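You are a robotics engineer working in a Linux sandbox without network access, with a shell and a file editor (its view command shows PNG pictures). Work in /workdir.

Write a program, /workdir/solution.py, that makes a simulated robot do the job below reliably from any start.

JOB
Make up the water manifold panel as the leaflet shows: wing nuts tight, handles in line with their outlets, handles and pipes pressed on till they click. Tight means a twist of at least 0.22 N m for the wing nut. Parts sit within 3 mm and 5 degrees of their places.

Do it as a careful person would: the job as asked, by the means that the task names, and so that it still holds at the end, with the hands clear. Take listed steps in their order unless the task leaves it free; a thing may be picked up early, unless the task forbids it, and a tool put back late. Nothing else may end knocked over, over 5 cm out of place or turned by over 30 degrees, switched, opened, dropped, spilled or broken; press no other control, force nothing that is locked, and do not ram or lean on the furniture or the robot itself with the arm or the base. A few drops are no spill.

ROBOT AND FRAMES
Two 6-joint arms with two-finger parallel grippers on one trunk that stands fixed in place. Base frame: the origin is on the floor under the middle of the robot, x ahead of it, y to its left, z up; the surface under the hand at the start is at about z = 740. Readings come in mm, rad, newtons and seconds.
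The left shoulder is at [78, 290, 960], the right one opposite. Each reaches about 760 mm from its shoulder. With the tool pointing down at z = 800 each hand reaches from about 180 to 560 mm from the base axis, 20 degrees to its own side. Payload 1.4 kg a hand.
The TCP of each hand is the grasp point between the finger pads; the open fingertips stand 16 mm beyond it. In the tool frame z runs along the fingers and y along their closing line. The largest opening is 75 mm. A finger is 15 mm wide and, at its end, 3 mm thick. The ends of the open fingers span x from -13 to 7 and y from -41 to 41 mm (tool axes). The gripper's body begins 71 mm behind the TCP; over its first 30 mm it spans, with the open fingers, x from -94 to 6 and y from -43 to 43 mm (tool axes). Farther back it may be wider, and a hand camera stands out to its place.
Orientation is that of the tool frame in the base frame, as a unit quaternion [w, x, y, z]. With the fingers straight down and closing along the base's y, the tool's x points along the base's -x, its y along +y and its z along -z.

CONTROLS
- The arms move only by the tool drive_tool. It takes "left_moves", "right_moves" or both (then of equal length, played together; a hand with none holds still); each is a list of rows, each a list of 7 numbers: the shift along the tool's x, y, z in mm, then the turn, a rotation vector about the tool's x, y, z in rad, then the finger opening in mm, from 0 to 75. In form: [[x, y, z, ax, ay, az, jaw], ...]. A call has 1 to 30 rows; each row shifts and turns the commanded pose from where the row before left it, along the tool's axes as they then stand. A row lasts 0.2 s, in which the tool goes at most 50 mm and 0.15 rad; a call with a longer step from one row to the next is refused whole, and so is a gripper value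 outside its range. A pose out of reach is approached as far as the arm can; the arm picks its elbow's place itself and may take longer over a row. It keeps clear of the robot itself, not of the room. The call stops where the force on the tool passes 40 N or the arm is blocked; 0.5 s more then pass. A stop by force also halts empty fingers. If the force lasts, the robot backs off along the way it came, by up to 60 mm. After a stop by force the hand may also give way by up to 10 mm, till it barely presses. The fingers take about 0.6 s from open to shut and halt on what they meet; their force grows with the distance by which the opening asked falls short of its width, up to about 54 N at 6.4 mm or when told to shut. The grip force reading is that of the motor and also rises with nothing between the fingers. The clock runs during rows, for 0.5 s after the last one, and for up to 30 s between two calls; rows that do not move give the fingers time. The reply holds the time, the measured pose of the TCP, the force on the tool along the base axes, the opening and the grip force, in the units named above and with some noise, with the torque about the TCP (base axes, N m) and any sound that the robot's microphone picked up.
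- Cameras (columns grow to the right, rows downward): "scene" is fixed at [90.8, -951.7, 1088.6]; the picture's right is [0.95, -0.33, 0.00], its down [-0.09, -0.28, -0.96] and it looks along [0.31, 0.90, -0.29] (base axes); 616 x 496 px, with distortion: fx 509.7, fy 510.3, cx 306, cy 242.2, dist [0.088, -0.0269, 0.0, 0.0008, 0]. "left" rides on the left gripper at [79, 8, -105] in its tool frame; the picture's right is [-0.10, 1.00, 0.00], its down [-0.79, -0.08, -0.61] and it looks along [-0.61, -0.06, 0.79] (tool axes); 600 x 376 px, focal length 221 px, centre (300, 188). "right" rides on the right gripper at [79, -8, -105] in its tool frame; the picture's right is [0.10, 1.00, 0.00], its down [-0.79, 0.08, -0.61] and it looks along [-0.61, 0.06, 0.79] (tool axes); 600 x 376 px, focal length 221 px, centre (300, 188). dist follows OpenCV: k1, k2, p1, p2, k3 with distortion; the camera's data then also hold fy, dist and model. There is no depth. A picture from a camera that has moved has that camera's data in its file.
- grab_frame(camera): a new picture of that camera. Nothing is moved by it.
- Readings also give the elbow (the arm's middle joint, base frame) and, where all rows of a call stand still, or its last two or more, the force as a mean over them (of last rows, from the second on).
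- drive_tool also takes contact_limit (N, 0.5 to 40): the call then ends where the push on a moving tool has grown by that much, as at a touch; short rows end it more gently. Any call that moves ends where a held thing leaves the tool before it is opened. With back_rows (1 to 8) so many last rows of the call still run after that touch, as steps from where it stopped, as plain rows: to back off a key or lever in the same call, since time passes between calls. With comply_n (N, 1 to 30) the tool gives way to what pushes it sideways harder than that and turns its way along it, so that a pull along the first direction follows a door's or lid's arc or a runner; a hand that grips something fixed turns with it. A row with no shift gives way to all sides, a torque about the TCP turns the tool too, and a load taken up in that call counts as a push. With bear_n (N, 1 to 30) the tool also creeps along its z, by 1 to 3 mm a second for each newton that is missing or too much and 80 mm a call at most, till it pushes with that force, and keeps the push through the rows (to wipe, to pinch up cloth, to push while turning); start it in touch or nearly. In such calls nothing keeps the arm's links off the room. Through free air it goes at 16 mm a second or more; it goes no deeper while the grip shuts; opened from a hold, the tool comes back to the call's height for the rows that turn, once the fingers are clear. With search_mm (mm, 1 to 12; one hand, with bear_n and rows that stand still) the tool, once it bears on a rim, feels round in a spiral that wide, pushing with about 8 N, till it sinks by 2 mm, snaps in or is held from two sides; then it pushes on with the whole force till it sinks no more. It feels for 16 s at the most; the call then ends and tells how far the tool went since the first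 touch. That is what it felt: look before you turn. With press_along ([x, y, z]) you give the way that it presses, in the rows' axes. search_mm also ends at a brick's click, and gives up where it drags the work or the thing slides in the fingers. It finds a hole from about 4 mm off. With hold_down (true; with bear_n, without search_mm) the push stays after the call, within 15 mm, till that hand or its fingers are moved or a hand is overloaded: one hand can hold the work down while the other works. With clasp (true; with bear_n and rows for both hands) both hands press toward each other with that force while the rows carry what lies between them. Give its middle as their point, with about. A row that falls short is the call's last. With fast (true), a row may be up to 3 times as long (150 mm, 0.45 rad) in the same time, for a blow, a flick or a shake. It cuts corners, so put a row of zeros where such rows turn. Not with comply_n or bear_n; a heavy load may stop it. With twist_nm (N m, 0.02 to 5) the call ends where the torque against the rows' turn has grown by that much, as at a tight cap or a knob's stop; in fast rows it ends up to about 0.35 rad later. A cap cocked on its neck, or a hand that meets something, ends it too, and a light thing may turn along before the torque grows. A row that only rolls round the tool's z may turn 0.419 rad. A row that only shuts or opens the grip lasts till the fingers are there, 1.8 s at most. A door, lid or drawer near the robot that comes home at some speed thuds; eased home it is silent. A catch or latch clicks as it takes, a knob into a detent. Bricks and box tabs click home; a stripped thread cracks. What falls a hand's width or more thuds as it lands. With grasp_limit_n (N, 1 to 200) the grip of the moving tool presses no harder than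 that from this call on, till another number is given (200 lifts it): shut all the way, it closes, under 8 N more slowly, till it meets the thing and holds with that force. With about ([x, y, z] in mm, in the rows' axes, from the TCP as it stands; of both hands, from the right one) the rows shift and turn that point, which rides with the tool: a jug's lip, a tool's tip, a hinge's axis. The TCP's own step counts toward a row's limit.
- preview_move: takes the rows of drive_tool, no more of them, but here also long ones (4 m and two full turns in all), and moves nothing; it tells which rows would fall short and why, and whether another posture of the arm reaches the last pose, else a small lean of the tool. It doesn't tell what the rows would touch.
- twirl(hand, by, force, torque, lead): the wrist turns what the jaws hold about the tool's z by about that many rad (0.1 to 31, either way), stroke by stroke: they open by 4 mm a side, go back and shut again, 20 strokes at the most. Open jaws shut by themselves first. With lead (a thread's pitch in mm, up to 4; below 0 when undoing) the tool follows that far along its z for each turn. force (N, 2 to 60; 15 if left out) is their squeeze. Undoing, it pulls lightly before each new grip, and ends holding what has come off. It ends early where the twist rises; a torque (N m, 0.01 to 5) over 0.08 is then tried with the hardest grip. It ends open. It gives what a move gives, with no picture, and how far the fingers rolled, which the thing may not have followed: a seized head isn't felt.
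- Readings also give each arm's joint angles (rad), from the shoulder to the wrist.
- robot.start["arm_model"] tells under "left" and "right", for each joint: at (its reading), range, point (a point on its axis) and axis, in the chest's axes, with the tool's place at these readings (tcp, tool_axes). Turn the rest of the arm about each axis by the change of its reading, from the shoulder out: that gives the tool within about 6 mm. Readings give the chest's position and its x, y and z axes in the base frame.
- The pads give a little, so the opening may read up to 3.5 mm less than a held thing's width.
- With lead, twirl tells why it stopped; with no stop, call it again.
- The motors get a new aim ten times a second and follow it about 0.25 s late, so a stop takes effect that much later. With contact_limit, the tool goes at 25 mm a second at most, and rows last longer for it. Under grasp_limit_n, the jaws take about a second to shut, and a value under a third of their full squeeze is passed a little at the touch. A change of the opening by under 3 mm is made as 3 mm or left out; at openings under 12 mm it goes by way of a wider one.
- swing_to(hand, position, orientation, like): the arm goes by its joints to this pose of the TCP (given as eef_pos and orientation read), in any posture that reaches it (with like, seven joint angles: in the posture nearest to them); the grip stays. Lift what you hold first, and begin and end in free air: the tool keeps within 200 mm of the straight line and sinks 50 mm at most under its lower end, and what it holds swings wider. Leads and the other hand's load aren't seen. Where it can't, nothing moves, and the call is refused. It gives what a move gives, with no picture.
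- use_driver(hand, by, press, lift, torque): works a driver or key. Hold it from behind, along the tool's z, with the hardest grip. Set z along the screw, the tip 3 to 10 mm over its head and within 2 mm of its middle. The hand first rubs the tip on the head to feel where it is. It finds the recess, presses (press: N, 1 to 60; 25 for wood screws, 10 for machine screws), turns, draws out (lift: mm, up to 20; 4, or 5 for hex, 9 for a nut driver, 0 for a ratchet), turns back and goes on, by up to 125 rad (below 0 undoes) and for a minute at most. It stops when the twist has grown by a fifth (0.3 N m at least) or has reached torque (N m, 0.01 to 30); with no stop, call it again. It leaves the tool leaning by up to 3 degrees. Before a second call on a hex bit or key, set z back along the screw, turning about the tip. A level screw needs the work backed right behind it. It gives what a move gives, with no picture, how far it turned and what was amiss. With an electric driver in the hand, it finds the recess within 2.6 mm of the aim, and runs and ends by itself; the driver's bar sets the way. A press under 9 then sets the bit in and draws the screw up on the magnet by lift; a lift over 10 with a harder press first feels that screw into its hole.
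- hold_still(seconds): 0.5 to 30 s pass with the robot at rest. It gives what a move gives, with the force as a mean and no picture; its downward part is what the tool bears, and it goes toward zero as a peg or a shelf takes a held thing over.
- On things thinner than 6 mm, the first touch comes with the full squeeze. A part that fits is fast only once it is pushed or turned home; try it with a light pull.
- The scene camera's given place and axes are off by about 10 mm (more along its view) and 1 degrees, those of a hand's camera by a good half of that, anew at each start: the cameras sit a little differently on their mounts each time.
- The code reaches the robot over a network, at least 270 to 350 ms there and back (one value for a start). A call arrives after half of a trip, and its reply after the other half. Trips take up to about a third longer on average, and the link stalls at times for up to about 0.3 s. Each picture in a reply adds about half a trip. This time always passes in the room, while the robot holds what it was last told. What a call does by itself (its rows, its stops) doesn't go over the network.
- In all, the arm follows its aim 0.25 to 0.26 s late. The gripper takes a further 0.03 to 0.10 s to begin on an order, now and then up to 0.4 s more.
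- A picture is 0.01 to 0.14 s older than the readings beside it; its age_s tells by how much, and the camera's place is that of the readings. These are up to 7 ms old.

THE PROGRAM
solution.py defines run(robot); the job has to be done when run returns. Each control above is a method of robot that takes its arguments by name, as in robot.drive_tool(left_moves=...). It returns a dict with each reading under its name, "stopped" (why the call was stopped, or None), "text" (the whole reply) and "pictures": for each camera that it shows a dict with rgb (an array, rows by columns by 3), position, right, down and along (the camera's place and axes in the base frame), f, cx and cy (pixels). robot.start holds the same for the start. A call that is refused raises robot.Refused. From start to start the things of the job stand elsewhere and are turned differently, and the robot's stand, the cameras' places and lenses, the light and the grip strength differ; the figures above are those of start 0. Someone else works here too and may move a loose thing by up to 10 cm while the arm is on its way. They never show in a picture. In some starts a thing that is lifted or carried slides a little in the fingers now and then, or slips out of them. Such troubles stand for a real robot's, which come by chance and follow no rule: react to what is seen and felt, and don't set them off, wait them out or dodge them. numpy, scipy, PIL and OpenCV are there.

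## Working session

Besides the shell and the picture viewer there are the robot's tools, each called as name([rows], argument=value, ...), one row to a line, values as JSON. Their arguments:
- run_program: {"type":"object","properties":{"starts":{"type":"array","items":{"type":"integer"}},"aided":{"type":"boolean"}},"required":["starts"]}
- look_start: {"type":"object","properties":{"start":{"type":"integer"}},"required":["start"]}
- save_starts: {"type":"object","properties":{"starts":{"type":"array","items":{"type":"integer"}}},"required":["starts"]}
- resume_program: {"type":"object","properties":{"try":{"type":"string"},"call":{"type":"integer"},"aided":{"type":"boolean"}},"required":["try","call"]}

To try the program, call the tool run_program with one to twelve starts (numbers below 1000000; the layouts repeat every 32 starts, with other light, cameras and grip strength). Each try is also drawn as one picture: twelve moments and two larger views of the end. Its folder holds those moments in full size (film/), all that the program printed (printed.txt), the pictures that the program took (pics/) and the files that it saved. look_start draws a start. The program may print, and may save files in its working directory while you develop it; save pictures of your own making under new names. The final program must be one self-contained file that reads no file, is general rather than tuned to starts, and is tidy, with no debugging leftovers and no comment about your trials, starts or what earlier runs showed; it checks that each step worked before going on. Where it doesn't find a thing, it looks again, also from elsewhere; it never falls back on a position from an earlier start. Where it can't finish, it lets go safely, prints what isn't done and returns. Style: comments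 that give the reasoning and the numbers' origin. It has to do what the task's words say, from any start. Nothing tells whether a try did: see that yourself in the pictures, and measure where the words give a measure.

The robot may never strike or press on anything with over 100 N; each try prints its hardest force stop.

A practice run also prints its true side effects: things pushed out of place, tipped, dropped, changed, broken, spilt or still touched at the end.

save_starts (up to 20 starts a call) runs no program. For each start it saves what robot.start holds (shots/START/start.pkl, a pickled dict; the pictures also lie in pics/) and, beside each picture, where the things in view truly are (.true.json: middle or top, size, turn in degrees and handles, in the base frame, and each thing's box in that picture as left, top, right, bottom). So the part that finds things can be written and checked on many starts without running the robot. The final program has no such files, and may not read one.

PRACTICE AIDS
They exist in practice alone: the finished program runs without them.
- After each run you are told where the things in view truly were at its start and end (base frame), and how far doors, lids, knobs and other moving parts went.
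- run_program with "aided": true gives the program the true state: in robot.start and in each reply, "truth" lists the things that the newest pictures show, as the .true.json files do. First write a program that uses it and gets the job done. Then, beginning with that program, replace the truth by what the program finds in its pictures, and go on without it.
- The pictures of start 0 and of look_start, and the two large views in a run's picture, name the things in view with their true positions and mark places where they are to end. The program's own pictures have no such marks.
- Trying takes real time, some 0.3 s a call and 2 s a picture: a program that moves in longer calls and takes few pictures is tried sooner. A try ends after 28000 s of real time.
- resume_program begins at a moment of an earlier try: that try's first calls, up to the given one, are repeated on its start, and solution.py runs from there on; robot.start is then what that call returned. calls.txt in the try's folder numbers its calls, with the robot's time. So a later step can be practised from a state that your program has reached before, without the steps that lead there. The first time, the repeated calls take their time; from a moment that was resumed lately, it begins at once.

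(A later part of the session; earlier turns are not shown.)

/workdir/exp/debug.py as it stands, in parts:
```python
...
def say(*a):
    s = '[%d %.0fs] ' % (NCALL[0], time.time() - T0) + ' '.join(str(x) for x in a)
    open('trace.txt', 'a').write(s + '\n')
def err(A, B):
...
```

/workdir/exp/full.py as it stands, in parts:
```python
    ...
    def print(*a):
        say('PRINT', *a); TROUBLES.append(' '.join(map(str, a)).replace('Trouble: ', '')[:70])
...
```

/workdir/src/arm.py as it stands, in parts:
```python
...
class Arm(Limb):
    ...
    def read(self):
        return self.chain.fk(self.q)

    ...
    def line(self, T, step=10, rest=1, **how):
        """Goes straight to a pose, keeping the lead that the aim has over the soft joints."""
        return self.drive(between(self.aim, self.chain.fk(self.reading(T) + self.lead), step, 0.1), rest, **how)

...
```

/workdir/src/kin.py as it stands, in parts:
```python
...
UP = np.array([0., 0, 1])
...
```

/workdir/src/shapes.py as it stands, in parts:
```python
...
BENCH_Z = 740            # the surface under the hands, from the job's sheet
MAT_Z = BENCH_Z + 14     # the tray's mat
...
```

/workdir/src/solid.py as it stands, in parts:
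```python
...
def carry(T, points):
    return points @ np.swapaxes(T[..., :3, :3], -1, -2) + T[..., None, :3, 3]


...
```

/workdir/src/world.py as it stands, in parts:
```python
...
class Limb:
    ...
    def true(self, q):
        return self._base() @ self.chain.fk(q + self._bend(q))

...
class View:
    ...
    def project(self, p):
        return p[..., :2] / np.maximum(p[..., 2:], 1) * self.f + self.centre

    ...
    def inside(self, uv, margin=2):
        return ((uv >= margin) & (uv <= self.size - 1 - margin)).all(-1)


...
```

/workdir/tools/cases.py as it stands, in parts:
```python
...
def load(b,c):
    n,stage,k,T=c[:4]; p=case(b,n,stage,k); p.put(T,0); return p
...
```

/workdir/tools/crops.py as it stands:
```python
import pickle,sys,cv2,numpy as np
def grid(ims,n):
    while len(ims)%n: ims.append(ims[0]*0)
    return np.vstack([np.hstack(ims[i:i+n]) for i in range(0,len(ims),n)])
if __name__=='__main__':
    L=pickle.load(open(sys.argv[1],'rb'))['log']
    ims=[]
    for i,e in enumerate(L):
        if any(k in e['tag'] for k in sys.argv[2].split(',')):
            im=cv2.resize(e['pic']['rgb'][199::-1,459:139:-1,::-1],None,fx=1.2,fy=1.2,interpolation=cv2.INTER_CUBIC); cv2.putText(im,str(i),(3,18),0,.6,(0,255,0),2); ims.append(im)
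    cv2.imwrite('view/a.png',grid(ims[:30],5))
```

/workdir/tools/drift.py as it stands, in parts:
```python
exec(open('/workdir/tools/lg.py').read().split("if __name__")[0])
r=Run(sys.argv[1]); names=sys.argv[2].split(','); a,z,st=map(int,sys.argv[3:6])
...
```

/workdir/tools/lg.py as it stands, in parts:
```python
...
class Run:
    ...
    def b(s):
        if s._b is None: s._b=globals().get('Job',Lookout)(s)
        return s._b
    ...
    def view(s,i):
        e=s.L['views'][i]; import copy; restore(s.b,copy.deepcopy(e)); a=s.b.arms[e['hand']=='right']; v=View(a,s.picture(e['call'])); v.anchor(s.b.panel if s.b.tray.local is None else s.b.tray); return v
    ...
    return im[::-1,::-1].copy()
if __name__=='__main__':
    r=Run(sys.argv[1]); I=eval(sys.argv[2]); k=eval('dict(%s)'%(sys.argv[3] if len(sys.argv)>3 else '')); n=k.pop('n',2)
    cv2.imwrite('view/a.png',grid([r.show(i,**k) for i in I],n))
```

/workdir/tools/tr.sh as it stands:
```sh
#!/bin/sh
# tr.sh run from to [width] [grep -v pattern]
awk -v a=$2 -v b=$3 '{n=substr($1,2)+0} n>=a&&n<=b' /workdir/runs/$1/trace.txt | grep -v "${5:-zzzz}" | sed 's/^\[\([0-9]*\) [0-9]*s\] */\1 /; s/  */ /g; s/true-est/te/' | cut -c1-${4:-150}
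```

```bash
cd /workdir; cat tools/tab.py | head -30; python3 - <<'E'
import json,glob,numpy as np
for s in range(32):
    fs=glob.glob(f'shots/{s}/pics/*.true.json')+glob.glob(f'shots/{s}/*.true.json')
    T={}
    for f in fs:
        d=json.load(open(f)); d=d if isinstance(d,list) else d.get('things',d)
        for t in d: T[(t['name'],tuple(t['centre']))]=t
    tr=[t for t in T.values() if 'tray' in t['name']]
    P=[t for t in T.values() if 'panel' in t['name']]
    if not P: continue
    low=[(t['name'],t['centre'],t['tilt']) for t in T.values() if t['centre'][2]<757 and 'tray' not in t['name'] and 'bench' not in t['name']]
    print(s,P[0]['centre'][:2],P[0]['yaw'],tr[0]['centre'] if tr else '',low)
E
```

```text
import json,sys,glob,pickle,numpy as np,os
for s in range(32):
    if not os.path.exists(f'shots/{s}'): continue
    seen={}
    for f in glob.glob(f'shots/{s}/pics/*.true.json'):
        for t in json.load(open(f))['things']:
            seen[(t['name'],tuple(t['centre']))]=t
    d=pickle.load(open(f'shots/{s}/start.pkl','rb'))
    T=[seen[k] for k in sorted(seen)]
    f=lambda t:'(%d,%d,%d|%d,%d)'%(*t['centre'],t['yaw'],t['tilt'])
    g=lambda n:' '.join(f(t) for t in T if n in t['name'])
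    print(s,'cam',d['pictures']['scene']['position'].astype(int),'P',g('panel'),'H',g('hot m'),'C',g('cold m'),'B',g('bar'),'N',g('nut'))
    print('     rh',g('red valve'),'bh',g('blue valve'),'rp',' '.join('(%d,%d,%d)'%(*t['centre'][:2],t['tilt']) for t in T if 'pipe' in t['name']), set(t['name'] for t in T)-{'manifold panel','hot manifold','cold manifold','clamp bar','wing nut','red valve handle','blue valve handle','red pipe stub','blue pipe stub'} or '')
0 [440.0, -133.0] -90.0  [('red valve handle', [236.0, -397.0, 749.0], 180), ('blue valve handle', [265.0, -8.0, 748.0], 87), ('blue valve handle', [264.0, 206.0, 748.0], 88)]
1 [499.0, -229.0] -89.0  [('red valve handle', [318.0, -339.0, 748.0], 87), ('blue valve handle', [323.0, -62.0, 748.0], 88)]
2 [379.0, -256.0] -91.0  []
3 [393.0, -240.0] -90.0  [('red valve handle', [308.0, -649.0, 749.0], 0)]
4 [484.0, -126.0] -89.0  [('red valve handle', [661.0, -144.0, 754.0], 28)]
5 [509.0, -185.0] 96.0  [('red valve handle', [304.0, -365.0, 748.0], 89)]
6 [391.0, -104.0] -88.0  [('red valve handle', [208.0, -175.0, 749.0], 0), ('red valve handle', [222.0, -409.0, 748.0], 87), ('blue valve handle', [201.0, -131.0, 748.0], 87)]
7 [451.0, -210.0] -88.0  [('wing nut', [290.0, -562.0, 752.0], 52), ('red valve handle', [266.0, -211.0, 748.0], 89), ('blue valve handle', [262.0, -92.0, 748.0], 89), ('blue valve handle', [257.0, 162.0, 753.0], 104)]
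8 [547.0, -95.0] -89.0  [('red valve handle', [358.0, -360.0, 748.0], 89), ('red valve handle', [357.0, -202.0, 749.0], 180)]
9 [504.0, -108.0] -88.0  [('red valve handle', [324.0, -238.0, 748.0], 87)]
10 [436.0, -122.0] -91.0  [('wing nut', [261.0, -290.0, 750.0], 78), ('blue valve handle', [250.0, -204.0, 749.0], 0), ('blue valve handle', [262.0, 209.0, 748.0], 87)]
11 [489.0, -181.0] -90.0  [('wing nut', [312.0, -345.0, 750.0], 78), ('red valve handle', [310.0, -463.0, 748.0], 87), ('blue valve handle', [313.0, -82.0, 748.0], 89)]
12 [509.0, -264.0] -87.0  [('red valve handle', [336.0, -452.0, 748.0], 89)]
13 [538.0, -225.0] -90.0  [('red valve handle', [362.0, -320.0, 755.0], 28)]
15 [543.0, -153.0] -92.0  []
16 [391.0, -97.0] -90.0  [('blue valve handle', [209.0, -40.0, 748.0], 87)]
17 [449.0, -202.0] -88.0  []
18 [440.0, -190.0] -90.0  [('wing nut', [262.0, -553.0, 748.0], 92)]
19 [443.0, -30.0] -93.0  [('red valve handle', [315.0, -263.0, 748.0], 89)]
20 [492.0, -67.0] -89.0  [('blue valve handle', [315.0, -108.0, 754.0], 27), ('blue valve handle', [317.0, 62.0, 748.0], 88)]
21 [440.0, -90.0] -90.0  [('red valve handle', [252.0, -47.0, 748.0], 87)]
22 [488.0, -103.0] -88.0  []
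23 [548.0, -95.0] -90.0  [('blue valve handle', [357.0, 227.0, 748.0], 87)]
24 [540.0, -190.0] -90.0  [('red valve handle', [357.0, -147.0, 749.0], 0), ('red valve handle', [361.0, -541.0, 749.0], 0), ('red valve handle', [356.0, -288.0, 748.0], 87)]
25 [489.0, -111.0] -91.0  []
26 [447.0, -68.0] -89.0  [('blue valve handle', [268.0, 64.0, 755.0], 27)]
27 [490.0, -90.0] -90.0  []
28 [540.0, -90.0] -90.0  []
29 [484.0, -45.0] -89.0  [('blue valve handle', [289.0, 5.0, 749.0], 180), ('blue valve handle', [684.0, 319.0, 748.0], 87)]
30 [495.0, -100.0] -89.0  [('red valve handle', [320.0, -255.0, 748.0], 88), ('blue valve handle', [317.0, 20.0, 748.0], 88)]
31 [446.0, -269.0] -89.0  [('red valve handle', [264.0, -314.0, 748.0], 89), ('blue valve handle', [272.0, 138.0, 749.0], 0)]
```

```bash
cd /workdir; cat > /tmp/ortho.py <<'E'
exec(open('/workdir/tools/lg.py').read().split("if __name__")[0])
ims=[]
for name in sys.argv[1:]:
    r=Run(name); acc=np.zeros((130,1000,3)); w=np.zeros((130,1000))+1e-9
    for i in range(5,21):
        v=r.view(i); b=r.b
        if b.tray.local is None: continue
        g=np.mgrid[-140:-270:-1,500:-500:-1,0:1][...,0].transpose(1,2,0)+(BENCH_Z-MAT_Z)*UP
        p=carry(inv(v.camera)@b.tray.T,g.reshape(-1,3)); uv=v.project(p); ok=v.inside(uv)&(p[:,2]>20)
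        im=cv2.remap(v.floats,uv.reshape(130,1000,2).astype('f4'),None,cv2.INTER_LINEAR); k=(ok/np.linalg.norm(p,axis=1)**6).reshape(130,1000)*1e14*(im.sum(2)>150)
        acc+=im*k[...,None]; w+=k
    im=(acc/w[...,None]).astype('u1')[...,::-1].copy()
    for x in (165,185,205,225): cv2.line(im,(0,x-140),(25,x-140),(0,0,255),1); cv2.putText(im,str(x),(28,x-136),0,.35,(0,0,255),1)
    cv2.putText(im,name,(850,120),0,.5,(0,255,255),1); ims.append(im)
cv2.imwrite('view/a.png',cv2.resize(np.vstack(ims),None,fx=1.4,fy=1.4))
E
OMP_NUM_THREADS=1 python3 /tmp/ortho.py 027_start24 027_start16 027_start5 026_start0 026_start13 026_start28
```

```text
(no output)
```

View /workdir/view/a.png

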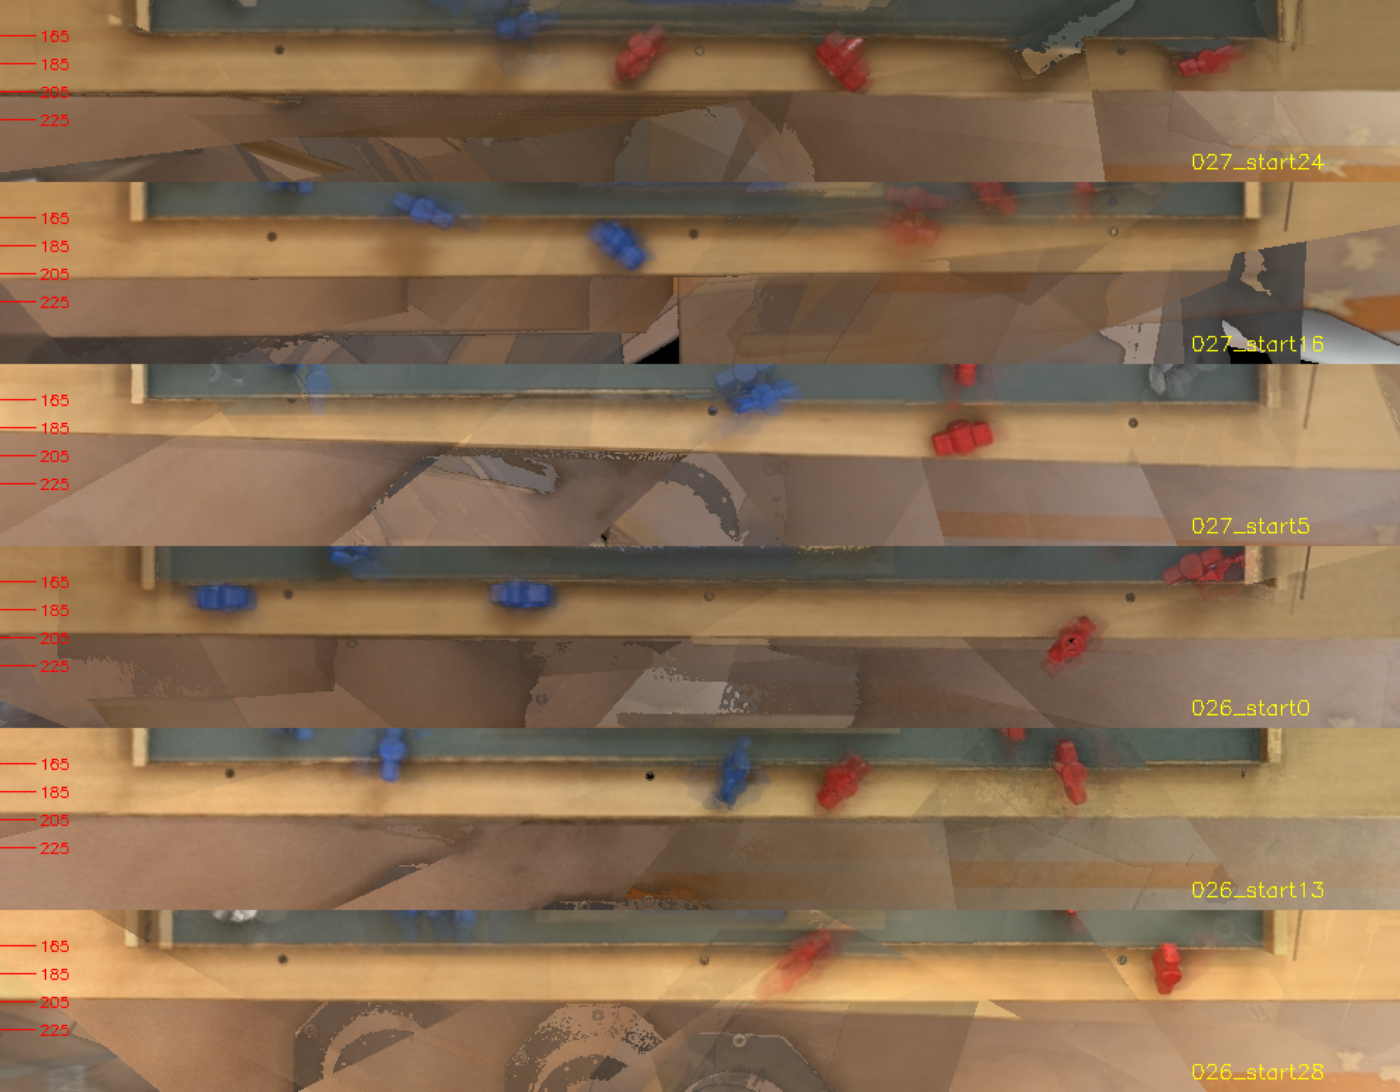

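```bash
cd /workdir; grep -n -B4 "slipped" runs/0[12]*/trace.txt | cut -c1-190 | sed 's/runs\///; s/trace.txt//' | tail -50; grep -h "ROUTE.*handle" runs/02[3-7]*/trace.txt | grep " 74[0-9]\.\]" | cut -d' ' -f3- | cut -c1-140
```

```text
020_start2/-62-[84 253s]  look 32 r pan 0.65 hotman 0.79 true-est [ 1.7  2.  -0.3] yaw -89 tilt 3
020_start2/-63-[86 258s]  grip [-0.2  0.2  0.5  0.2 -0.1 -0.1] 19.5
020_start2/-64-[88 264s]  look 33 r pan 0.81 hotman 0.80 true-est [ 1.5  1.1 -0.4] yaw -89 tilt 4
020_start2/-65-[89 267s]     20 {} [484.7, -506.6, 878.6] F [0.9, -0.7, -0.2] M [0.01, 0.03, -0.05] o 0.0 stopped in row 4 (right hand): the held thing left the tool; the comma
020_start2/:66:[90 268s] PRINT Trying again: the hot manifold slipped out of the fingers
--
023_start16/-105-[157 562s]  look 54 r clabar 0.78 true-est [-0.9  0.9  0.2] yaw -90 tilt 0
023_start16/-106-[159 567s]  grip [ 0.1  0.7  0.3  0.2  0.  -0.2] 15.4
023_start16/-107-[161 573s]  look 55 r clabar 0.92 true-est [-0.9  1.   0.5] yaw -90 tilt 0
023_start16/-108-[162 576s]     23 {} [380.2, -418.5, 909.3] F [0.7, -1.5, -0.2] M [-0.05, 0.02, 0.0] o 0.0 stopped in row 6 (right hand): the held thing left the tool; the com
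023_start16/:109:[163 577s] PRINT Trouble: the clamp bar slipped out of the fingers
ROUTE red handle [ 235. -399.  749.] tilt 179 cost 20.9 right w 16.0 d 10 lean [10. 10.] goal None [ 410. -378.  772.] 3s
ROUTE blue handle [269. 206. 748.] tilt 87 cost 14.1 left w 39.6 d 10 lean [3. 3.] goal None [326.  50. 763.] 4s
ROUTE blue handle [269.  -9. 748.] tilt 87 cost 13.1 right w 39.6 d 12 lean [5. 3.] goal None [ 415. -368.  763.] 3s
ROUTE blue handle [214. -37. 747.] tilt 87 cost 7.5 right w 17.0 d 10 lean [11. 10.] goal 57 [ 425. -323.  762.] 2s
ROUTE blue handle [215. -37. 747.] tilt 87 cost 7.7 right w 39.6 d 10 lean [14. 13.] goal 53 [ 312. -342.  762.] 3s
ROUTE blue handle [215. -39. 748.] tilt 87 cost 20.6 left w 17.0 d 10 lean [33. 26.] goal None [363. 123. 765.] 3s
ROUTE red handle [ 236. -399.  749.] tilt 179 cost 22.8 right w 16.0 d 10 lean [10. 10.] goal None [ 411. -378.  772.] 4s
ROUTE blue handle [271. 206. 748.] tilt 87 cost 15.7 left w 39.6 d 10 lean [6. 3.] goal None [327.  49. 763.] 4s
ROUTE blue handle [269. -10. 748.] tilt 87 cost 15.4 right w 39.6 d 12 lean [5. 3.] goal None [ 415. -369.  763.] 4s
ROUTE blue handle [214. -39. 749.] tilt 93 cost 6.5 right w 17.0 d 10 lean [ 9. 10.] goal 51 [ 298. -334.  762.] 2s
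ROUTE red handle [ 350. -160.  749.] tilt 1 cost 2.9 right w 16.0 d 10 lean [19. 20.] goal 0 [ 597. -261.  811.] 1s
ROUTE red handle [ 345. -301.  748.] tilt 87 cost 13.7 right w 39.6 d 12 lean [27. 42.] goal None [ 423. -406.  758.] 3s
ROUTE red handle [ 340. -556.  749.] tilt 1 cost 10.2 right w 39.6 d 12 lean [20. 20.] goal None [ 425. -408.  755.] 2s
ROUTE red handle [ 307. -367.  748.] tilt 88 cost 13.2 right w 39.6 d 10 lean [3. 3.] goal None [ 411. -403.  763.] 3s
```

```bash
cd /workdir; grep -n "BAR_Z\|STUD_TOP" src/shapes.py | head -3; python3 - <<'E'
import glob,re,numpy as np
M={'manifold':8,'bar':66.5-40,'nut':66.5-58,'handle':11.3,'pipe':20}
for f in sorted(glob.glob('runs/02[5-7]*/trace.txt')):
    name=None; hs=[]; stall=None
    for l in open(f):
        m=re.search(r'ROUTE \w+ (\w+)',l)
        if m: name=m[1]
        m=re.search(r' down \[ *(\S+) +(\S+) +(\S+) *\] t(\S+) y\S+ push (\S+)',l)
        if m:
            if float(m[5])>=5: stall=(hs[-2:]+[float(m[3])],float(m[1]),float(m[2]),m[4])
            hs.append(float(m[3]))
        if ' look ' in l:
            if stall:
                te=re.search(r'true-est \[(.*?)\]',l); e=re.search(r'\[ *(\S+) +(\S+) +(\S+) *\] t',l[15:])
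                print(f[5:-10],l.split()[0][1:],name,np.round(np.array(stall[0])-M[name],1),stall[1:],'look dz %.1f'%(float(e[3])-hs[-1]) if e else '', 'te',te[1] if te else '?')
            stall=None; hs=[]
E
```

```text
10:STUD_Y, STUD_TOP, BAR_Z = 92, 66, 40
26:                  rod(STEEL, 2, (0, s * STUD_Y), 2.9, 29, STUD_TOP, sides=12)]
026_start13 112 manifold [-4.8 -6.7 -7.5] (0.4, 0.6, '0.5') look dz 0.8 te -0.3  0.6 -0.8
026_start13 233 nut [2.4 3.6 4.2] (0.5, 0.8, '1.0') look dz 0.3 te  0.9  1.6 -3.1
026_start13 240 nut [1.9 3.3 4. ] (1.0, 0.8, '1.3') look dz 0.7 te  0.6  1.7 -3.1
026_start13 247 nut [1.7 3.3 4.3] (1.2, 0.8, '1.4') look dz -0.4 te  0.4  1.9 -3.2
026_start13 256 nut [1.7 3.3 4. ] (1.5, 2.0, '1.4') look dz 0.6 te  0.9  1.5 -2.7
026_start28 122 manifold [-1.6 -2.2 -2.4] (1.2, 0.1, '0.3') look dz 5.2 te -0.5 -0.7 -0.6
026_start28 378 handle [-2.2 -1.6 -8.2] (-0.8, -0.6, '0.3') look dz 1.0 te  0.5  0.3 -1.1
027_start15 138 manifold [-6.7 -6.7 -6.7] (1.1, -1.2, '0.3') look dz -0.9 te  0.4  0.3 -0.8
027_start15 184 bar [ -7.   -7.3 -11. ] (-0.7, -0.2, '0.2') look dz 8.4 te -3.5  4.2  1.3
027_start15 265 bar [-3.3 -4.8 -5.6] (-0.1, -0.7, '0.3') look dz 1.3 te -4.6  0.8  2.5
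027_start15 277 bar [-5.7 -6.8 -8.2] (-0.2, -0.8, '0.2') look dz 6.3 te -3.4  5.6  1.5
027_start15 1025 handle [4.6 5.4 5.3] (0.9, -0.0, '0.1') look dz -0.1 te ?
027_start15 1035 handle [4.7 5.5 5.7] (1.0, -0.2, '0.3') look dz 0.3 te ?
027_start15 1045 handle [5.3 6.  6.1] (0.6, 0.8, '0.4') look dz 0.4 te ?
027_start15 1055 handle [4.7 5.9 5.8] (1.9, 1.0, '0.2') look dz -0.2 te ?
027_start15 1065 handle [4.9 5.7 5.6] (-2.3, 0.1, '0.2') look dz 0.7 te ?
027_start15 1075 handle [5.5 6.  6.1] (0.1, -0.4, '0.3') look dz 0.1 te ?
027_start15 1085 handle [5.5 6.3 6.4] (-0.3, 1.8, '0.2') look dz -0.4 te ?
027_start15 1095 handle [5.8 6.6 6.6] (-0.1, 0.3, '0.6') look dz 0.0 te ?
027_start15 1105 handle [5.8 6.8 6.7] (2.1, 0.0, '0.4') look dz 0.1 te ?
027_start15 1115 handle [6.3 7.1 7.1] (0.6, 0.4, '0.7') look dz -0.2 te ?
027_start15 1125 handle [5.5 6.2 6.4] (1.2, -0.8, '0.3') look dz 0.2 te ?
027_start15 1135 handle [5.7 6.7 6.5] (0.8, 0.1, '0.4') look dz 0.3 te ?
027_start15 1402 pipe [-1.5 -1.3 -1.9] (1.4, -2.6, '0.6') look dz -0.3 te ?
027_start15 1412 pipe [-1.1 -1.3 -1.6] (2.8, -2.4, '0.7') look dz -0.5 te ?
027_start16 254 nut [-0.2 -0.4 -0.4] (-1.8, 0.0, '0.5') look dz -0.3 te  1.5 -0.5 -0.6
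027_start16 714 handle [0.4 0.5 0.3] (-3.2, -0.8, '0.4') look dz -0.1 te  0.2  0.3 -0.5
027_start16 856 pipe [-3.  -2.8 -2.8] (-2.0, 1.7, '0.8') look dz 0.6 te -1.3  0.2  2.2
027_start24 1054 handle [-0.6 -0.6 -0.9] (0.5, -0.5, '0.3') look dz -0.1 te ?
027_start24 1065 handle [-1.5 -1.2 -1.3] (-0.7, -0.2, '0.1') look dz 0.8 te ?
027_start24 1073 handle [-0.3 -0.4 -0.6] (0.2, -0.5, '0.1') look dz -0.9 te ?
027_start24 1146 handle [-0.7  0.  -0.3] (1.8, 0.8, '0.5') look dz 0.5 te  0.7  0.7 -0.5
027_start5 1040 pipe [-1.8 -1.3 -1.9] (3.1, -0.0, '0.7') look dz 0.3 te  0.3 -0.3  0.8
027_start5 1048 pipe [-1.4 -1.2 -1.7] (3.3, -1.3, '0.5') look dz -0.4 te  0.1 -0.5  0.5
027_start5 1056 pipe [-2.2 -1.6 -1.6] (3.5, -0.7, '0.4') look dz -0.2 te  0.7 -0.2  1.2
```

```bash
cd /workdir; sh tools/tr.sh 027_start24 1074 1112 150 "settle" | head -40; echo; sh tools/tr.sh 027_start5 1160 1176 150 settle; grep -h "press.*snap" runs/02[5-7]*/trace.txt | sed 's/.*push/push/' | awk '{print $2}' | sort -n | uniq -c
```

```text
1075 down [0.1 1.1 8.5] t0.2 y-0.1 push 0 F [6.3, 1.1, 0.5] 
1076 down [0.6 1.1 7.9] t0.3 y-0.1 push 0 F [0.2, 0.5, 1.0] 
1077 down [0.5 1. 5.4] t0.2 y-0.1 push 3 F [-11.6, 0.0, -0.2] 
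1078 look 224 r pan 0.81 clabar 0.36 bluhan 0.60 [0.6 2.4 6.7] t0.3 y0.1 true?
1079 press [-0. 1.9 3.1] t0.5 y-0.1 push 0 F [-6.48, 0.38, 3.3] 
1080 press [0.5 2.7 2.5] t0.6 y-0.1 push 7 F [5.77, 0.8, 11.27] 
1081 press [0.7 2.2 2. ] t0.8 y-0.1 push 14 F [-3.63, 0.85, 14.84] 
1082 press [0.4 3.1 1.5] t0.9 y0.0 push 21 F [3.19, 0.86, 22.64] 
1083 press [-0.7 3.1 0.9] t0.9 y-0.0 push 28 F [-1.21, 0.45, 27.59] 
1084 press [-2.5 3.4 -2.3] t1.3 y0.1 push 35 F [1.12, 0.43, 31.19] 
1085 press [-3.2 2.9 -4.2] t1.4 y0.1 push 35 F [3.73, 1.05, 33.48] 
1086 press [-3.3 2.7 -4.7] t1.4 y0.1 push 35 F [5.08, 1.03, 35.14] 
1090 look 225 r pan 0.83 bluhan 0.81 true?
1090 PRINT Trouble: the blue handle has not clicked
1090 STEP fit_handle blue handle
1090 ROUTE blue handle [373. -74. 762.] tilt 0 cost 0.8 right w 16.0 d 7 lean [0. 0.] goal 0 [ 466. -208. 811.] 1s
1093 look 226 r pan 0.81 colman 0.31 bluhan 0.87 te [1.1 1.6 0.6] yaw -79 tilt 0
1095 look 227 r pan 0.81 bluhan 0.77 te [0.8 1.4 0.5] yaw -79 tilt 0
1097 grip [-1.5 -1.6 -1.9 -0.1 0.3 0.1] 14.9
1099 look 228 r pan 0.81 bluhan 0.51 te [-0. 0.1 2.7] yaw -79 tilt 1
1102 look 229 r pan 0.74 bluhan 0.65 [-0.8 4.2 41. ] t3.2 y0.6 te [-0.2 1.4 0.1] yaw 1 tilt 2
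1104 look 230 r pan 0.80 bluhan 0.70 [ 0.1 -0.8 22.8] t0.6 y0.0 te [ 0.3 1.2 -0.7] yaw 0 tilt 3
1108 look 231 r pan 0.82 bluhan 0.74 [ 1.4 0.2 16.6] t0.1 y0.1 te [ 0.2 1.3 -0.5] yaw 0 tilt 2
1109 down [-0.2 -0.6 9.4] t0.2 y-0.1 push 0 F [-2.2, -1.7, 0.3] 
1110 down [ 0.4 -0.5 6.8] t0.2 y-0.1 push 0 F [-7.4, -1.3, -0.2] 
1112 look 232 r pan 0.79 bluhan 0.52 [ 0.1 -0.1 8.2] t0.4 y0.1 te [ 0.3 1.6 -1.2] yaw 0 tilt 2

1160 press [-1.6 -0.1 9.3] t0.6 y-0.4 push 0 F [4.66, 1.95, 1.39] 
1161 press [-1.1 -1.2 7.2] t0.6 y-0.3 push 0 F [2.99, 1.05, 1.94] 
1162 press [-1.6 -0.5 2.4] t0.2 y-0.3 push 7 F [-5.8, -1.57, 0.19] 
1163 press [-1. -1.1 0.2] t0.1 y-0.3 push 7 F [-1.44, -0.33, 4.26] 
1164 press [-1.5 -1.2 -0.6] t0.2 y-0.3 push 7 F [2.27, 0.68, 8.22] 
1165 press [-1. -0.2 -1.7] t0.4 y-0.2 push 14 F [-0.04, 0.46, 15.55] 
1166 press [-1.2 -0.3 -2.1] t0.5 y-0.3 push 14 F [-0.19, 0.25, 17.03] 
1167 press [ 1.4 -0.1 -5.1] t0.5 y-0.3 push 21 F [-4.83, -1.38, 21.9] 
1168 press [ 2. -0.2 -7.1] t0.6 y-0.3 push 21 F [-3.22, -0.76, 24.64] 
1169 press [ 2. -0.3 -8.4] t0.6 y-0.2 push 21 F [-3.14, -0.82, 24.98] 
1173 look 255 r pan 0.54 blupip 0.94 clabar 0.29 te [-0.7 0.9 -0.3] yaw 37 tilt 0
1173 PRINT Trouble: the blue pipe has not clicked
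1173 STEP fit_pipe blue pipe
1175 ROUTE blue pipe [ 618. -126. 855.] tilt 1 cost 5.4 right w 16 d 0 lean [41. 40.] goal 0 [ 617. -126. 809.] 3s
      8 14
     40 21
     16 28
      1 35
      1 2107s]
      1 2252s]
      1 2344s]
      1 2667s]
      1 2765s]
      1 3227s]
      1 3301s]
      1 3739s]
      1 3779s]
      1 3851s]
      1 4024s]
      1 4109s]
      1 4216s]
      1 4323s]
      1 4387s]
      1 4775s]
```

```bash
cd /workdir; sh tools/tr.sh 027_start24 1113 1175 150 "settle" | head -60; OMP_NUM_THREADS=1 python3 tools/lg.py 027_start24 "[224,225]" "z=4,crop=(200,60,400,220),n=2"
```

```text
1113 press [-0.6 0.3 2.4] t0.2 y0.2 push 0 F [6.62, 1.45, 2.75] 
1114 press [-1. 0.9 1.8] t0.3 y0.3 push 0 F [7.51, 1.64, 5.93] 
1115 press [-0.8 0.4 1.5] t0.4 y0.0 push 7 F [-6.67, -1.25, 7.07] 
1116 press [-0.9 0.6 0.8] t0.4 y0.1 push 14 F [1.77, 0.73, 15.16] 
1117 press [-1.4 1.2 0.3] t0.6 y0.1 push 21 F [1.15, 0.51, 21.99] 
1118 9 {} [471.5, -188.9, 826.0] F [1.77, 1.2, 26.65] M [-0.24, -0.05, 0.07] o 14.9 ['heard: snap']
1118 press [-2.9 1.2 -1.5] t0.6 y0.0 push 28 F [1.77, 1.2, 26.65] snap
1122 look 233 r pan 0.79 bluhan 0.63 te [-0.4 1.2 0.3] yaw 0 tilt 0
1122 MARK 10
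1122 STEP fit_handle blue handle
1122 ROUTE blue handle [423. -14. 762.] tilt 1 cost 1.3 right w 16.0 d 10 lean [11. 10.] goal 0 [ 467. -157. 811.] 1s
1125 look 234 r pan 0.84 colman 0.43 bluhan 0.84 te [0.4 0.5 0.4] yaw 51 tilt 0
1127 look 235 r pan 0.62 bluhan 0.77 clabar 0.39 te [0.4 0.6 0.3] yaw 51 tilt 0
1129 grip [-2.2 -0.3 -0.4 -0.2 0. 0.2] 14.9
1131 look 236 r pan 0.69 clabar 0.39 bluhan 0.75 te [ 0.5 1. -0.2] yaw 51 tilt 0
1134 look 237 r pan 0.81 bluhan 0.79 [ 0.9 3.5 39.7] t0.8 y0.7 te [ 0.7 1.1 -0.7] yaw 1 tilt 1
1136 look 238 r pan 0.83 bluhan 0.59 [-0.3 -1.3 22.3] t0.3 y-0.1 te [ 0.8 0.8 -0.3] yaw 0 tilt 2
1139 look 239 r pan 0.85 bluhan 0.74 [ 0.3 0.2 17. ] t0.1 y0.1 te [ 0.3 0.3 -1. ] yaw 1 tilt 2
1140 down [ 1.7 1.3 11.8] t0.4 y-0.1 push 0 F [-6.9, -2.5, 0.6] 
1141 down [ 1.4 0.9 10.6] t0.5 y-0.1 push 0 F [-7.1, -2.0, 4.6] 
1142 down [ 1.3 2.1 11.3] t0.5 y0.1 push 3 F [-2.9, -0.8, 5.3] 
1143 down [ 1.8 0.8 11. ] t0.5 y-0.2 push 6 F [4.7, 1.1, 10.9] 
1145 down [ 0.4 -0.2 17.1] t0.1 y0.0 push 0 F [-0.5, 0.0, -1.0] 
1146 look 240 r pan 0.82 bluhan 0.67 [ 0.8 -0.1 17.6] t0.2 y-0.0 te [ 0.7 0.7 -0.5] yaw 0 tilt 2
1148 down [-0.6 0.1 7.1] t0.2 y-0.0 push 0 F [-4.8, -2.4, -0.4] 
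1149 look 241 r pan 0.83 bluhan 0.72 [-0.5 0.3 7.9] t0.2 y-0.0 te [ 1. 1.2 -0.9] yaw 0 tilt 2
1150 press [-0.6 -0.4 2.4] t0.3 y-0.1 push 0 F [-0.46, -0.36, 2.14] 
1151 press [-0.9 -0.1 0.9] t0.5 y0.0 push 0 F [0.19, 0.17, 5.33] 
1152 press [-0.8 -0.4 0.9] t0.2 y-0.1 push 7 F [1.66, 0.74, 9.53] 
1153 press [-1. 0.2 0.1] t0.3 y-0.1 push 14 F [1.95, 0.66, 17.12] 
1154 9 {} [467.5, -136.7, 833.4] F [-2.56, -0.33, 21.65] M [-0.23, -0.07, -0.02] o 14.9 ['heard: snap']
1154 press [-1.5 0.6 -1.5] t0.4 y0.0 push 21 F [-2.56, -0.33, 21.65] snap
1158 look 242 r pan 0.86 bluhan 0.69 te [ 0.4 1.4 -0.5] yaw 0 tilt 0
1158 MARK 11
1158 STEP fit_handle red handle
1161 look 243 r pan 0.84 clabar 0.27 
1161 search red handle [ 711. -217. 747.] -> [ 699. -238. 756.] tilt 139 0.22
1161 search red handle [ 637. -159. 836.] -> [ 627. -141. 785.] tilt 87 0.12
1164 look 244 r pan 0.74 
1164 search red handle [ 711. -217. 747.] -> [ 691. -227. 767.] tilt 36 0.16
1164 search red handle [ 637. -159. 836.] -> [ 637. -158. 838.] tilt 70 0.23
1167 look 245 r pan 0.80 redhan 0.34 
1167 search red handle [ 711. -218. 747.] -> [ 683. -230. 773.] tilt 136 0.21
1167 search red handle [ 637. -159. 836.] -> [ 637. -178. 839.] tilt 49 0.20
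1167 search red handle [ 415. -210. 836.] -> [ 418. -205. 844.] tilt 83 0.28
1167 search red handle [ 438. -139. 785.] -> [ 440. -138. 837.] tilt 105 0.20
1170 look 246 r pan 0.81 redhan 0.36 
1170 search red handle [ 711. -218. 747.] -> [ 691. -227. 766.] tilt 140 0.18
1170 search red handle [ 637. -159. 836.] -> [ 630. -141. 787.] tilt 121 0.31
1170 search red handle [ 415. -210. 836.] -> [ 414. -208. 847.] tilt 88 0.30
1170 search red handle [ 438. -139. 785.] -> [ 440. -137. 836.] tilt 104 0.21
1173 look 247 r pan 0.90 
1173 search red handle [ 695. -217. 761.] -> [ 697. -201. 766.] tilt 157 0.18
1173 search red handle [ 415. -211. 836.] -> [ 415. -207. 850.] tilt 94 0.31
```

View /workdir/view/a.png

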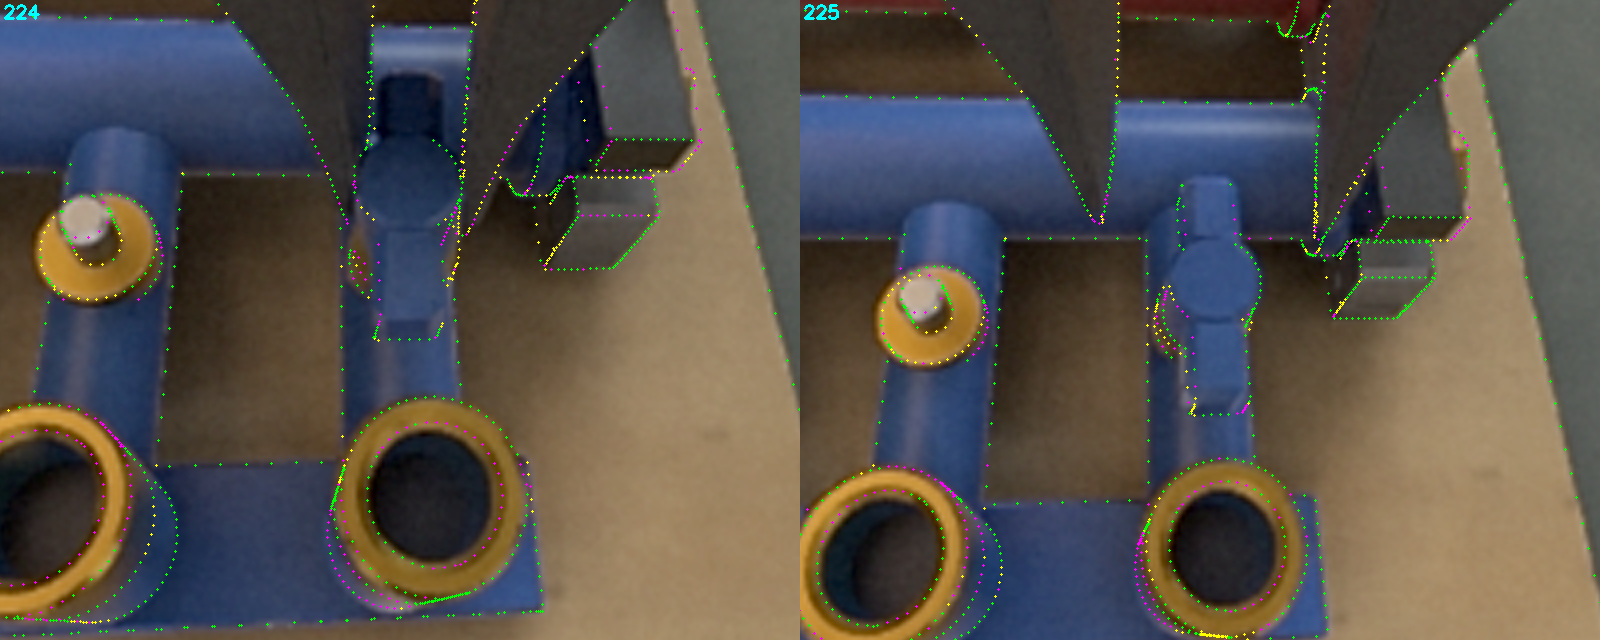

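```bash
cd /workdir; mkdir -p bak/ctx13 && cp src/*.py bak/ctx13/; cat src/shapes.py; cat tools/ed.py; cat exp/p11.py
```

```text
# ---------------------------------------------------------------- the parts
# All sizes are the parts' own, in mm, measured in close pictures of them.

BENCH_Z = 740            # the surface under the hands, from the job's sheet
MAT_Z = BENCH_Z + 14     # the tray's mat
BOARD_Z = MAT_Z + 18     # the top of the panel's board
SEAT_X, SEAT_Z = 30, 25  # a seated manifold's axis, from the middle of the board's top
STUD_Y, STUD_TOP, BAR_Z = 92, 66, 40
BRANCHES = (-50, 0, 50)  # along the manifold
STEM_X, STEM_FOOT, STEM_TOP = 37, 14.4, 25.7   # from the manifold's axis
SOCKET_X, SOCKET_TOP, SOCKET_DEPTH = 78, 32, 20
PIPE_LENGTH = 90
RACK = [(x, 346) for x in (5, 65, 125)]   # the pipes' blocks, from the tray's middle, on either side


def panel_shape():
    """x points to the hot strip, y to the lettering; the origin is the middle of the board's top."""
    parts = [box(WOOD, -130, 130, -135, 135, -18, 0),
             box(RED, 95.4, 121, -75, 75, 0, 5.7), box(BLUE, -121, -95.4, -75, 75, 0, 5.7)]
    for s in (1, -1):
        ys = s * 84.2, s * 100.1
        parts += [box(GREY, -56, 56, *ys, 0, 10), box(GREY, -12, 12, s * 101, s * 107, 0, 47.5),
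                  prism(GREY, 1, [(-14.2, 10), (14.2, 10), (14.2, 25), (12.5, 29), (-12.5, 29), (-14.2, 25)], *ys),
                  rod(STEEL, 2, (0, s * STUD_Y), 2.9, 29, STUD_TOP, sides=12)]
        parts += [prism(GREY, 1, [(k * 46, 10), (k * 56, 10), (k * 56, 28.8), (k * 48, 28.8), (k * 46, 25)], *ys)
                  for k in (1, -1)]
    return Shape(parts)


def manifold_shape(colour):
    """In the panel's axes when seated; the origin is the middle of the body's axis."""
    side = 1 if colour == RED else -1
    parts = [rod(colour, 1, (0, 0), 15.2, -103.7, 103.7),
             rod(colour, 1, (0, 0), 18.9, 77, 82.4), rod(colour, 1, (0, 0), 18.9, -82.4, -77),
             rod(BRASS, 1, (0, 0), 13.3, 103.7, 122, sides=6, phase=0.5),
             rod(BRASS, 1, (0, 0), 12.6, -109.5, -103.7, sides=6, phase=0.5)]
    for y in BRANCHES:
        stem, socket = (side * STEM_X, y), (side * SOCKET_X, y)
        parts += [rod(colour, 0, (y, 0), 10.15, 0, socket[0]),
                  rod(colour, 2, socket, 12.1, -18.6, 11), rod(BRASS, 2, socket, 12.1, 11, SOCKET_TOP),
                  rod(HOLE, 2, socket, 8.8, SOCKET_TOP - 1, SOCKET_TOP + 0.05),
                  rod(BRASS, 2, stem, 9.2, 8, STEM_FOOT), rod(STEEL, 2, stem, 3.6, STEM_FOOT, STEM_TOP, sides=12)]
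    return Shape(parts)


def handle_shape(colour):
    """The blades lie along x; the origin is the mouth of the hub's hole."""
    half = [(18.6, 3.9), (19.8, 5.1), (19.8, 14.9), (18.6, 16.1)]
    return Shape([rod(colour, 2, (0, 0), 8, 0, 17.2), prism(colour, 1, half + [(-x, z) for x, z in half[::-1]], -4.5, 4.5),
                  rod(HOLE, 2, (0, 0), 4.3, -0.05, 1, sides=12)])


def nut_shape():
    """The wings lie along x; the origin is the middle of the hub's underside."""
    wing = np.array([(6.8, 2.3), (12.1, 4), (18.9, 12.2), (18.5, 17), (17.3, 19.7), (12.3, 19.6), (6, 10)])
    return Shape([rod(STEEL, 2, (0, 0), 7.8, 0, 11, taper=0.89), rod(HOLE, 2, (0, 0), 3.35, -0.05, 11.05, sides=12)]
                 + [prism(STEEL, 1, wing * [k, 1], -1.6, 1.6) for k in (1, -1)])


def bar_shape():
    return Shape([box(BLACK, -52, 52, -8, 8, 0, 11.8), rod(HOLE, 2, (0, 0), 4, -0.05, 11.85, sides=12)])


def pipe_shape(colour):
    return Shape([rod(colour, 2, (0, 0), 8, 0, PIPE_LENGTH), rod(HOLE, 2, (0, 0), 6, PIPE_LENGTH - 1, PIPE_LENGTH + 0.05)])


def tray_shape():
    """The mat with its two end rims and the blocks that hold the pipes."""
    parts = [box(MAT, -163, 163, -393.5, 393.5, -1.1, 0), box(WOOD, -163.2, 163.2, -400.8, 400.8, -14, -1.1)]
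    for s in (1, -1):
        parts.append(box(WOOD, -163.2, 163.2, s * 393.2, s * 400.8, -1.1, 13.1))
        parts += [box(WOOD, x - 18, x + 18, s * y - 18, s * y + 18, 0, 20) for x, y in RACK]
    return Shape(parts)


def leaflet_shape():
    """The room kept clear for the leaflet, from its foot on the bench; it leans back by about 28 degrees."""
    return Shape([prism(NONE, 1, [(-4, 0), (135, 300), (220, 300), (220, 0)], -290, 290)])


def stand_shape():
    """The plate that carries the arms, a little generous: it hides the bench's near edge."""
    return Shape([box(HAND, 0, 170, -500, 500, 850, 866)])


# A finger's sections: z, then its x from and to and its y from and to, y counted from the pad.
FINGER = np.array([[15.3, -3.6, 5.5, 0.4, 1.5], [13, -6.6, 6, 0.2, 1.8], [10, -9.7, 6.3, 0.1, 2.3], [0, -18, 5.8, 0.2, 4.1],
                   [-12, -28.6, 5.6, 0.6, 6.7], [-26, -40.7, 5.5, 1.5, 12.3], [-40, -55.5, 5.2, 1.7, 18.5]])


def fingers_shape(opening):
    parts = []
    for side in (1, -1):
        rings = [[(x, side * (y + opening / 2), z) for x, y in ((x0, y0), (x1, y0), (x1, y1), (x0, y1))]
                 for z, x0, x1, y0, y1 in FINGER]
        parts += [Solid(HAND, a, b) for a, b in zip(rings, rings[1:])]
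    return Shape(parts)


def palm_shape():
    """The fingers' roots, the gripper's body and the wrist, a little generous: it only hides things."""
    return Shape([prism(HAND, 1, [(7, -38), (-56, -38), (-96, -58), (-96, -72), (7, -72)], -66, 66),
                  box(HAND, -96, 8, -45, 45, -104, -72), box(HAND, -135, -10, -36, 36, -220, -104)])
import re
def sub(f,a,b,n=1):
    s=open(f).read(); assert s.count(a)>=1,(f,a); assert n==0 or s.count(a)==n,(f,a,s.count(a)); open(f,'w').write(s.replace(a,b))
def span(f,a,z,b):
    s=open(f).read(); assert s.count(a)==1,(f,a,s.count(a)); i=s.index(a); j=s.index(z,i+1) if z else len(s); open(f,'w').write(s[:i]+b+s[j:])
def p11():
    @hook(Job, 'tighten')
    def _(f, b, nut): nut.tight = True
    @hook(Arm, 'hold')
    def _(f, a, part):
        f(a, part)
        if part is not None and 'handle' in part.name:
            s = a.world.save(); say('PRELIFT'); BENCH[0].look(a); a.world.restore(s)
    @hook(Job, 'press_home')
    def _(f, b, arm, seat):
        part = arm.held; f(b, arm, seat); say('HOME', part.name, ms(b, part, seat), rel(b, part))
        if 'handle' in part.name:
            part.loosen(part.doubt(0.06, 0.01, 0.5, 0.5)); b.inspect(part.middle, 40, watch=part); say('SEEN', part.name, ms(b, part, seat), rel(b, part))
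    @hook(Job, 'to_do')
    def _(f, b):
        step, parts = f(b)
        return (None, []) if parts and 'pipe' in parts[0].name and len(parts) < 5 else (step, parts)
MORE.append(p11)
```

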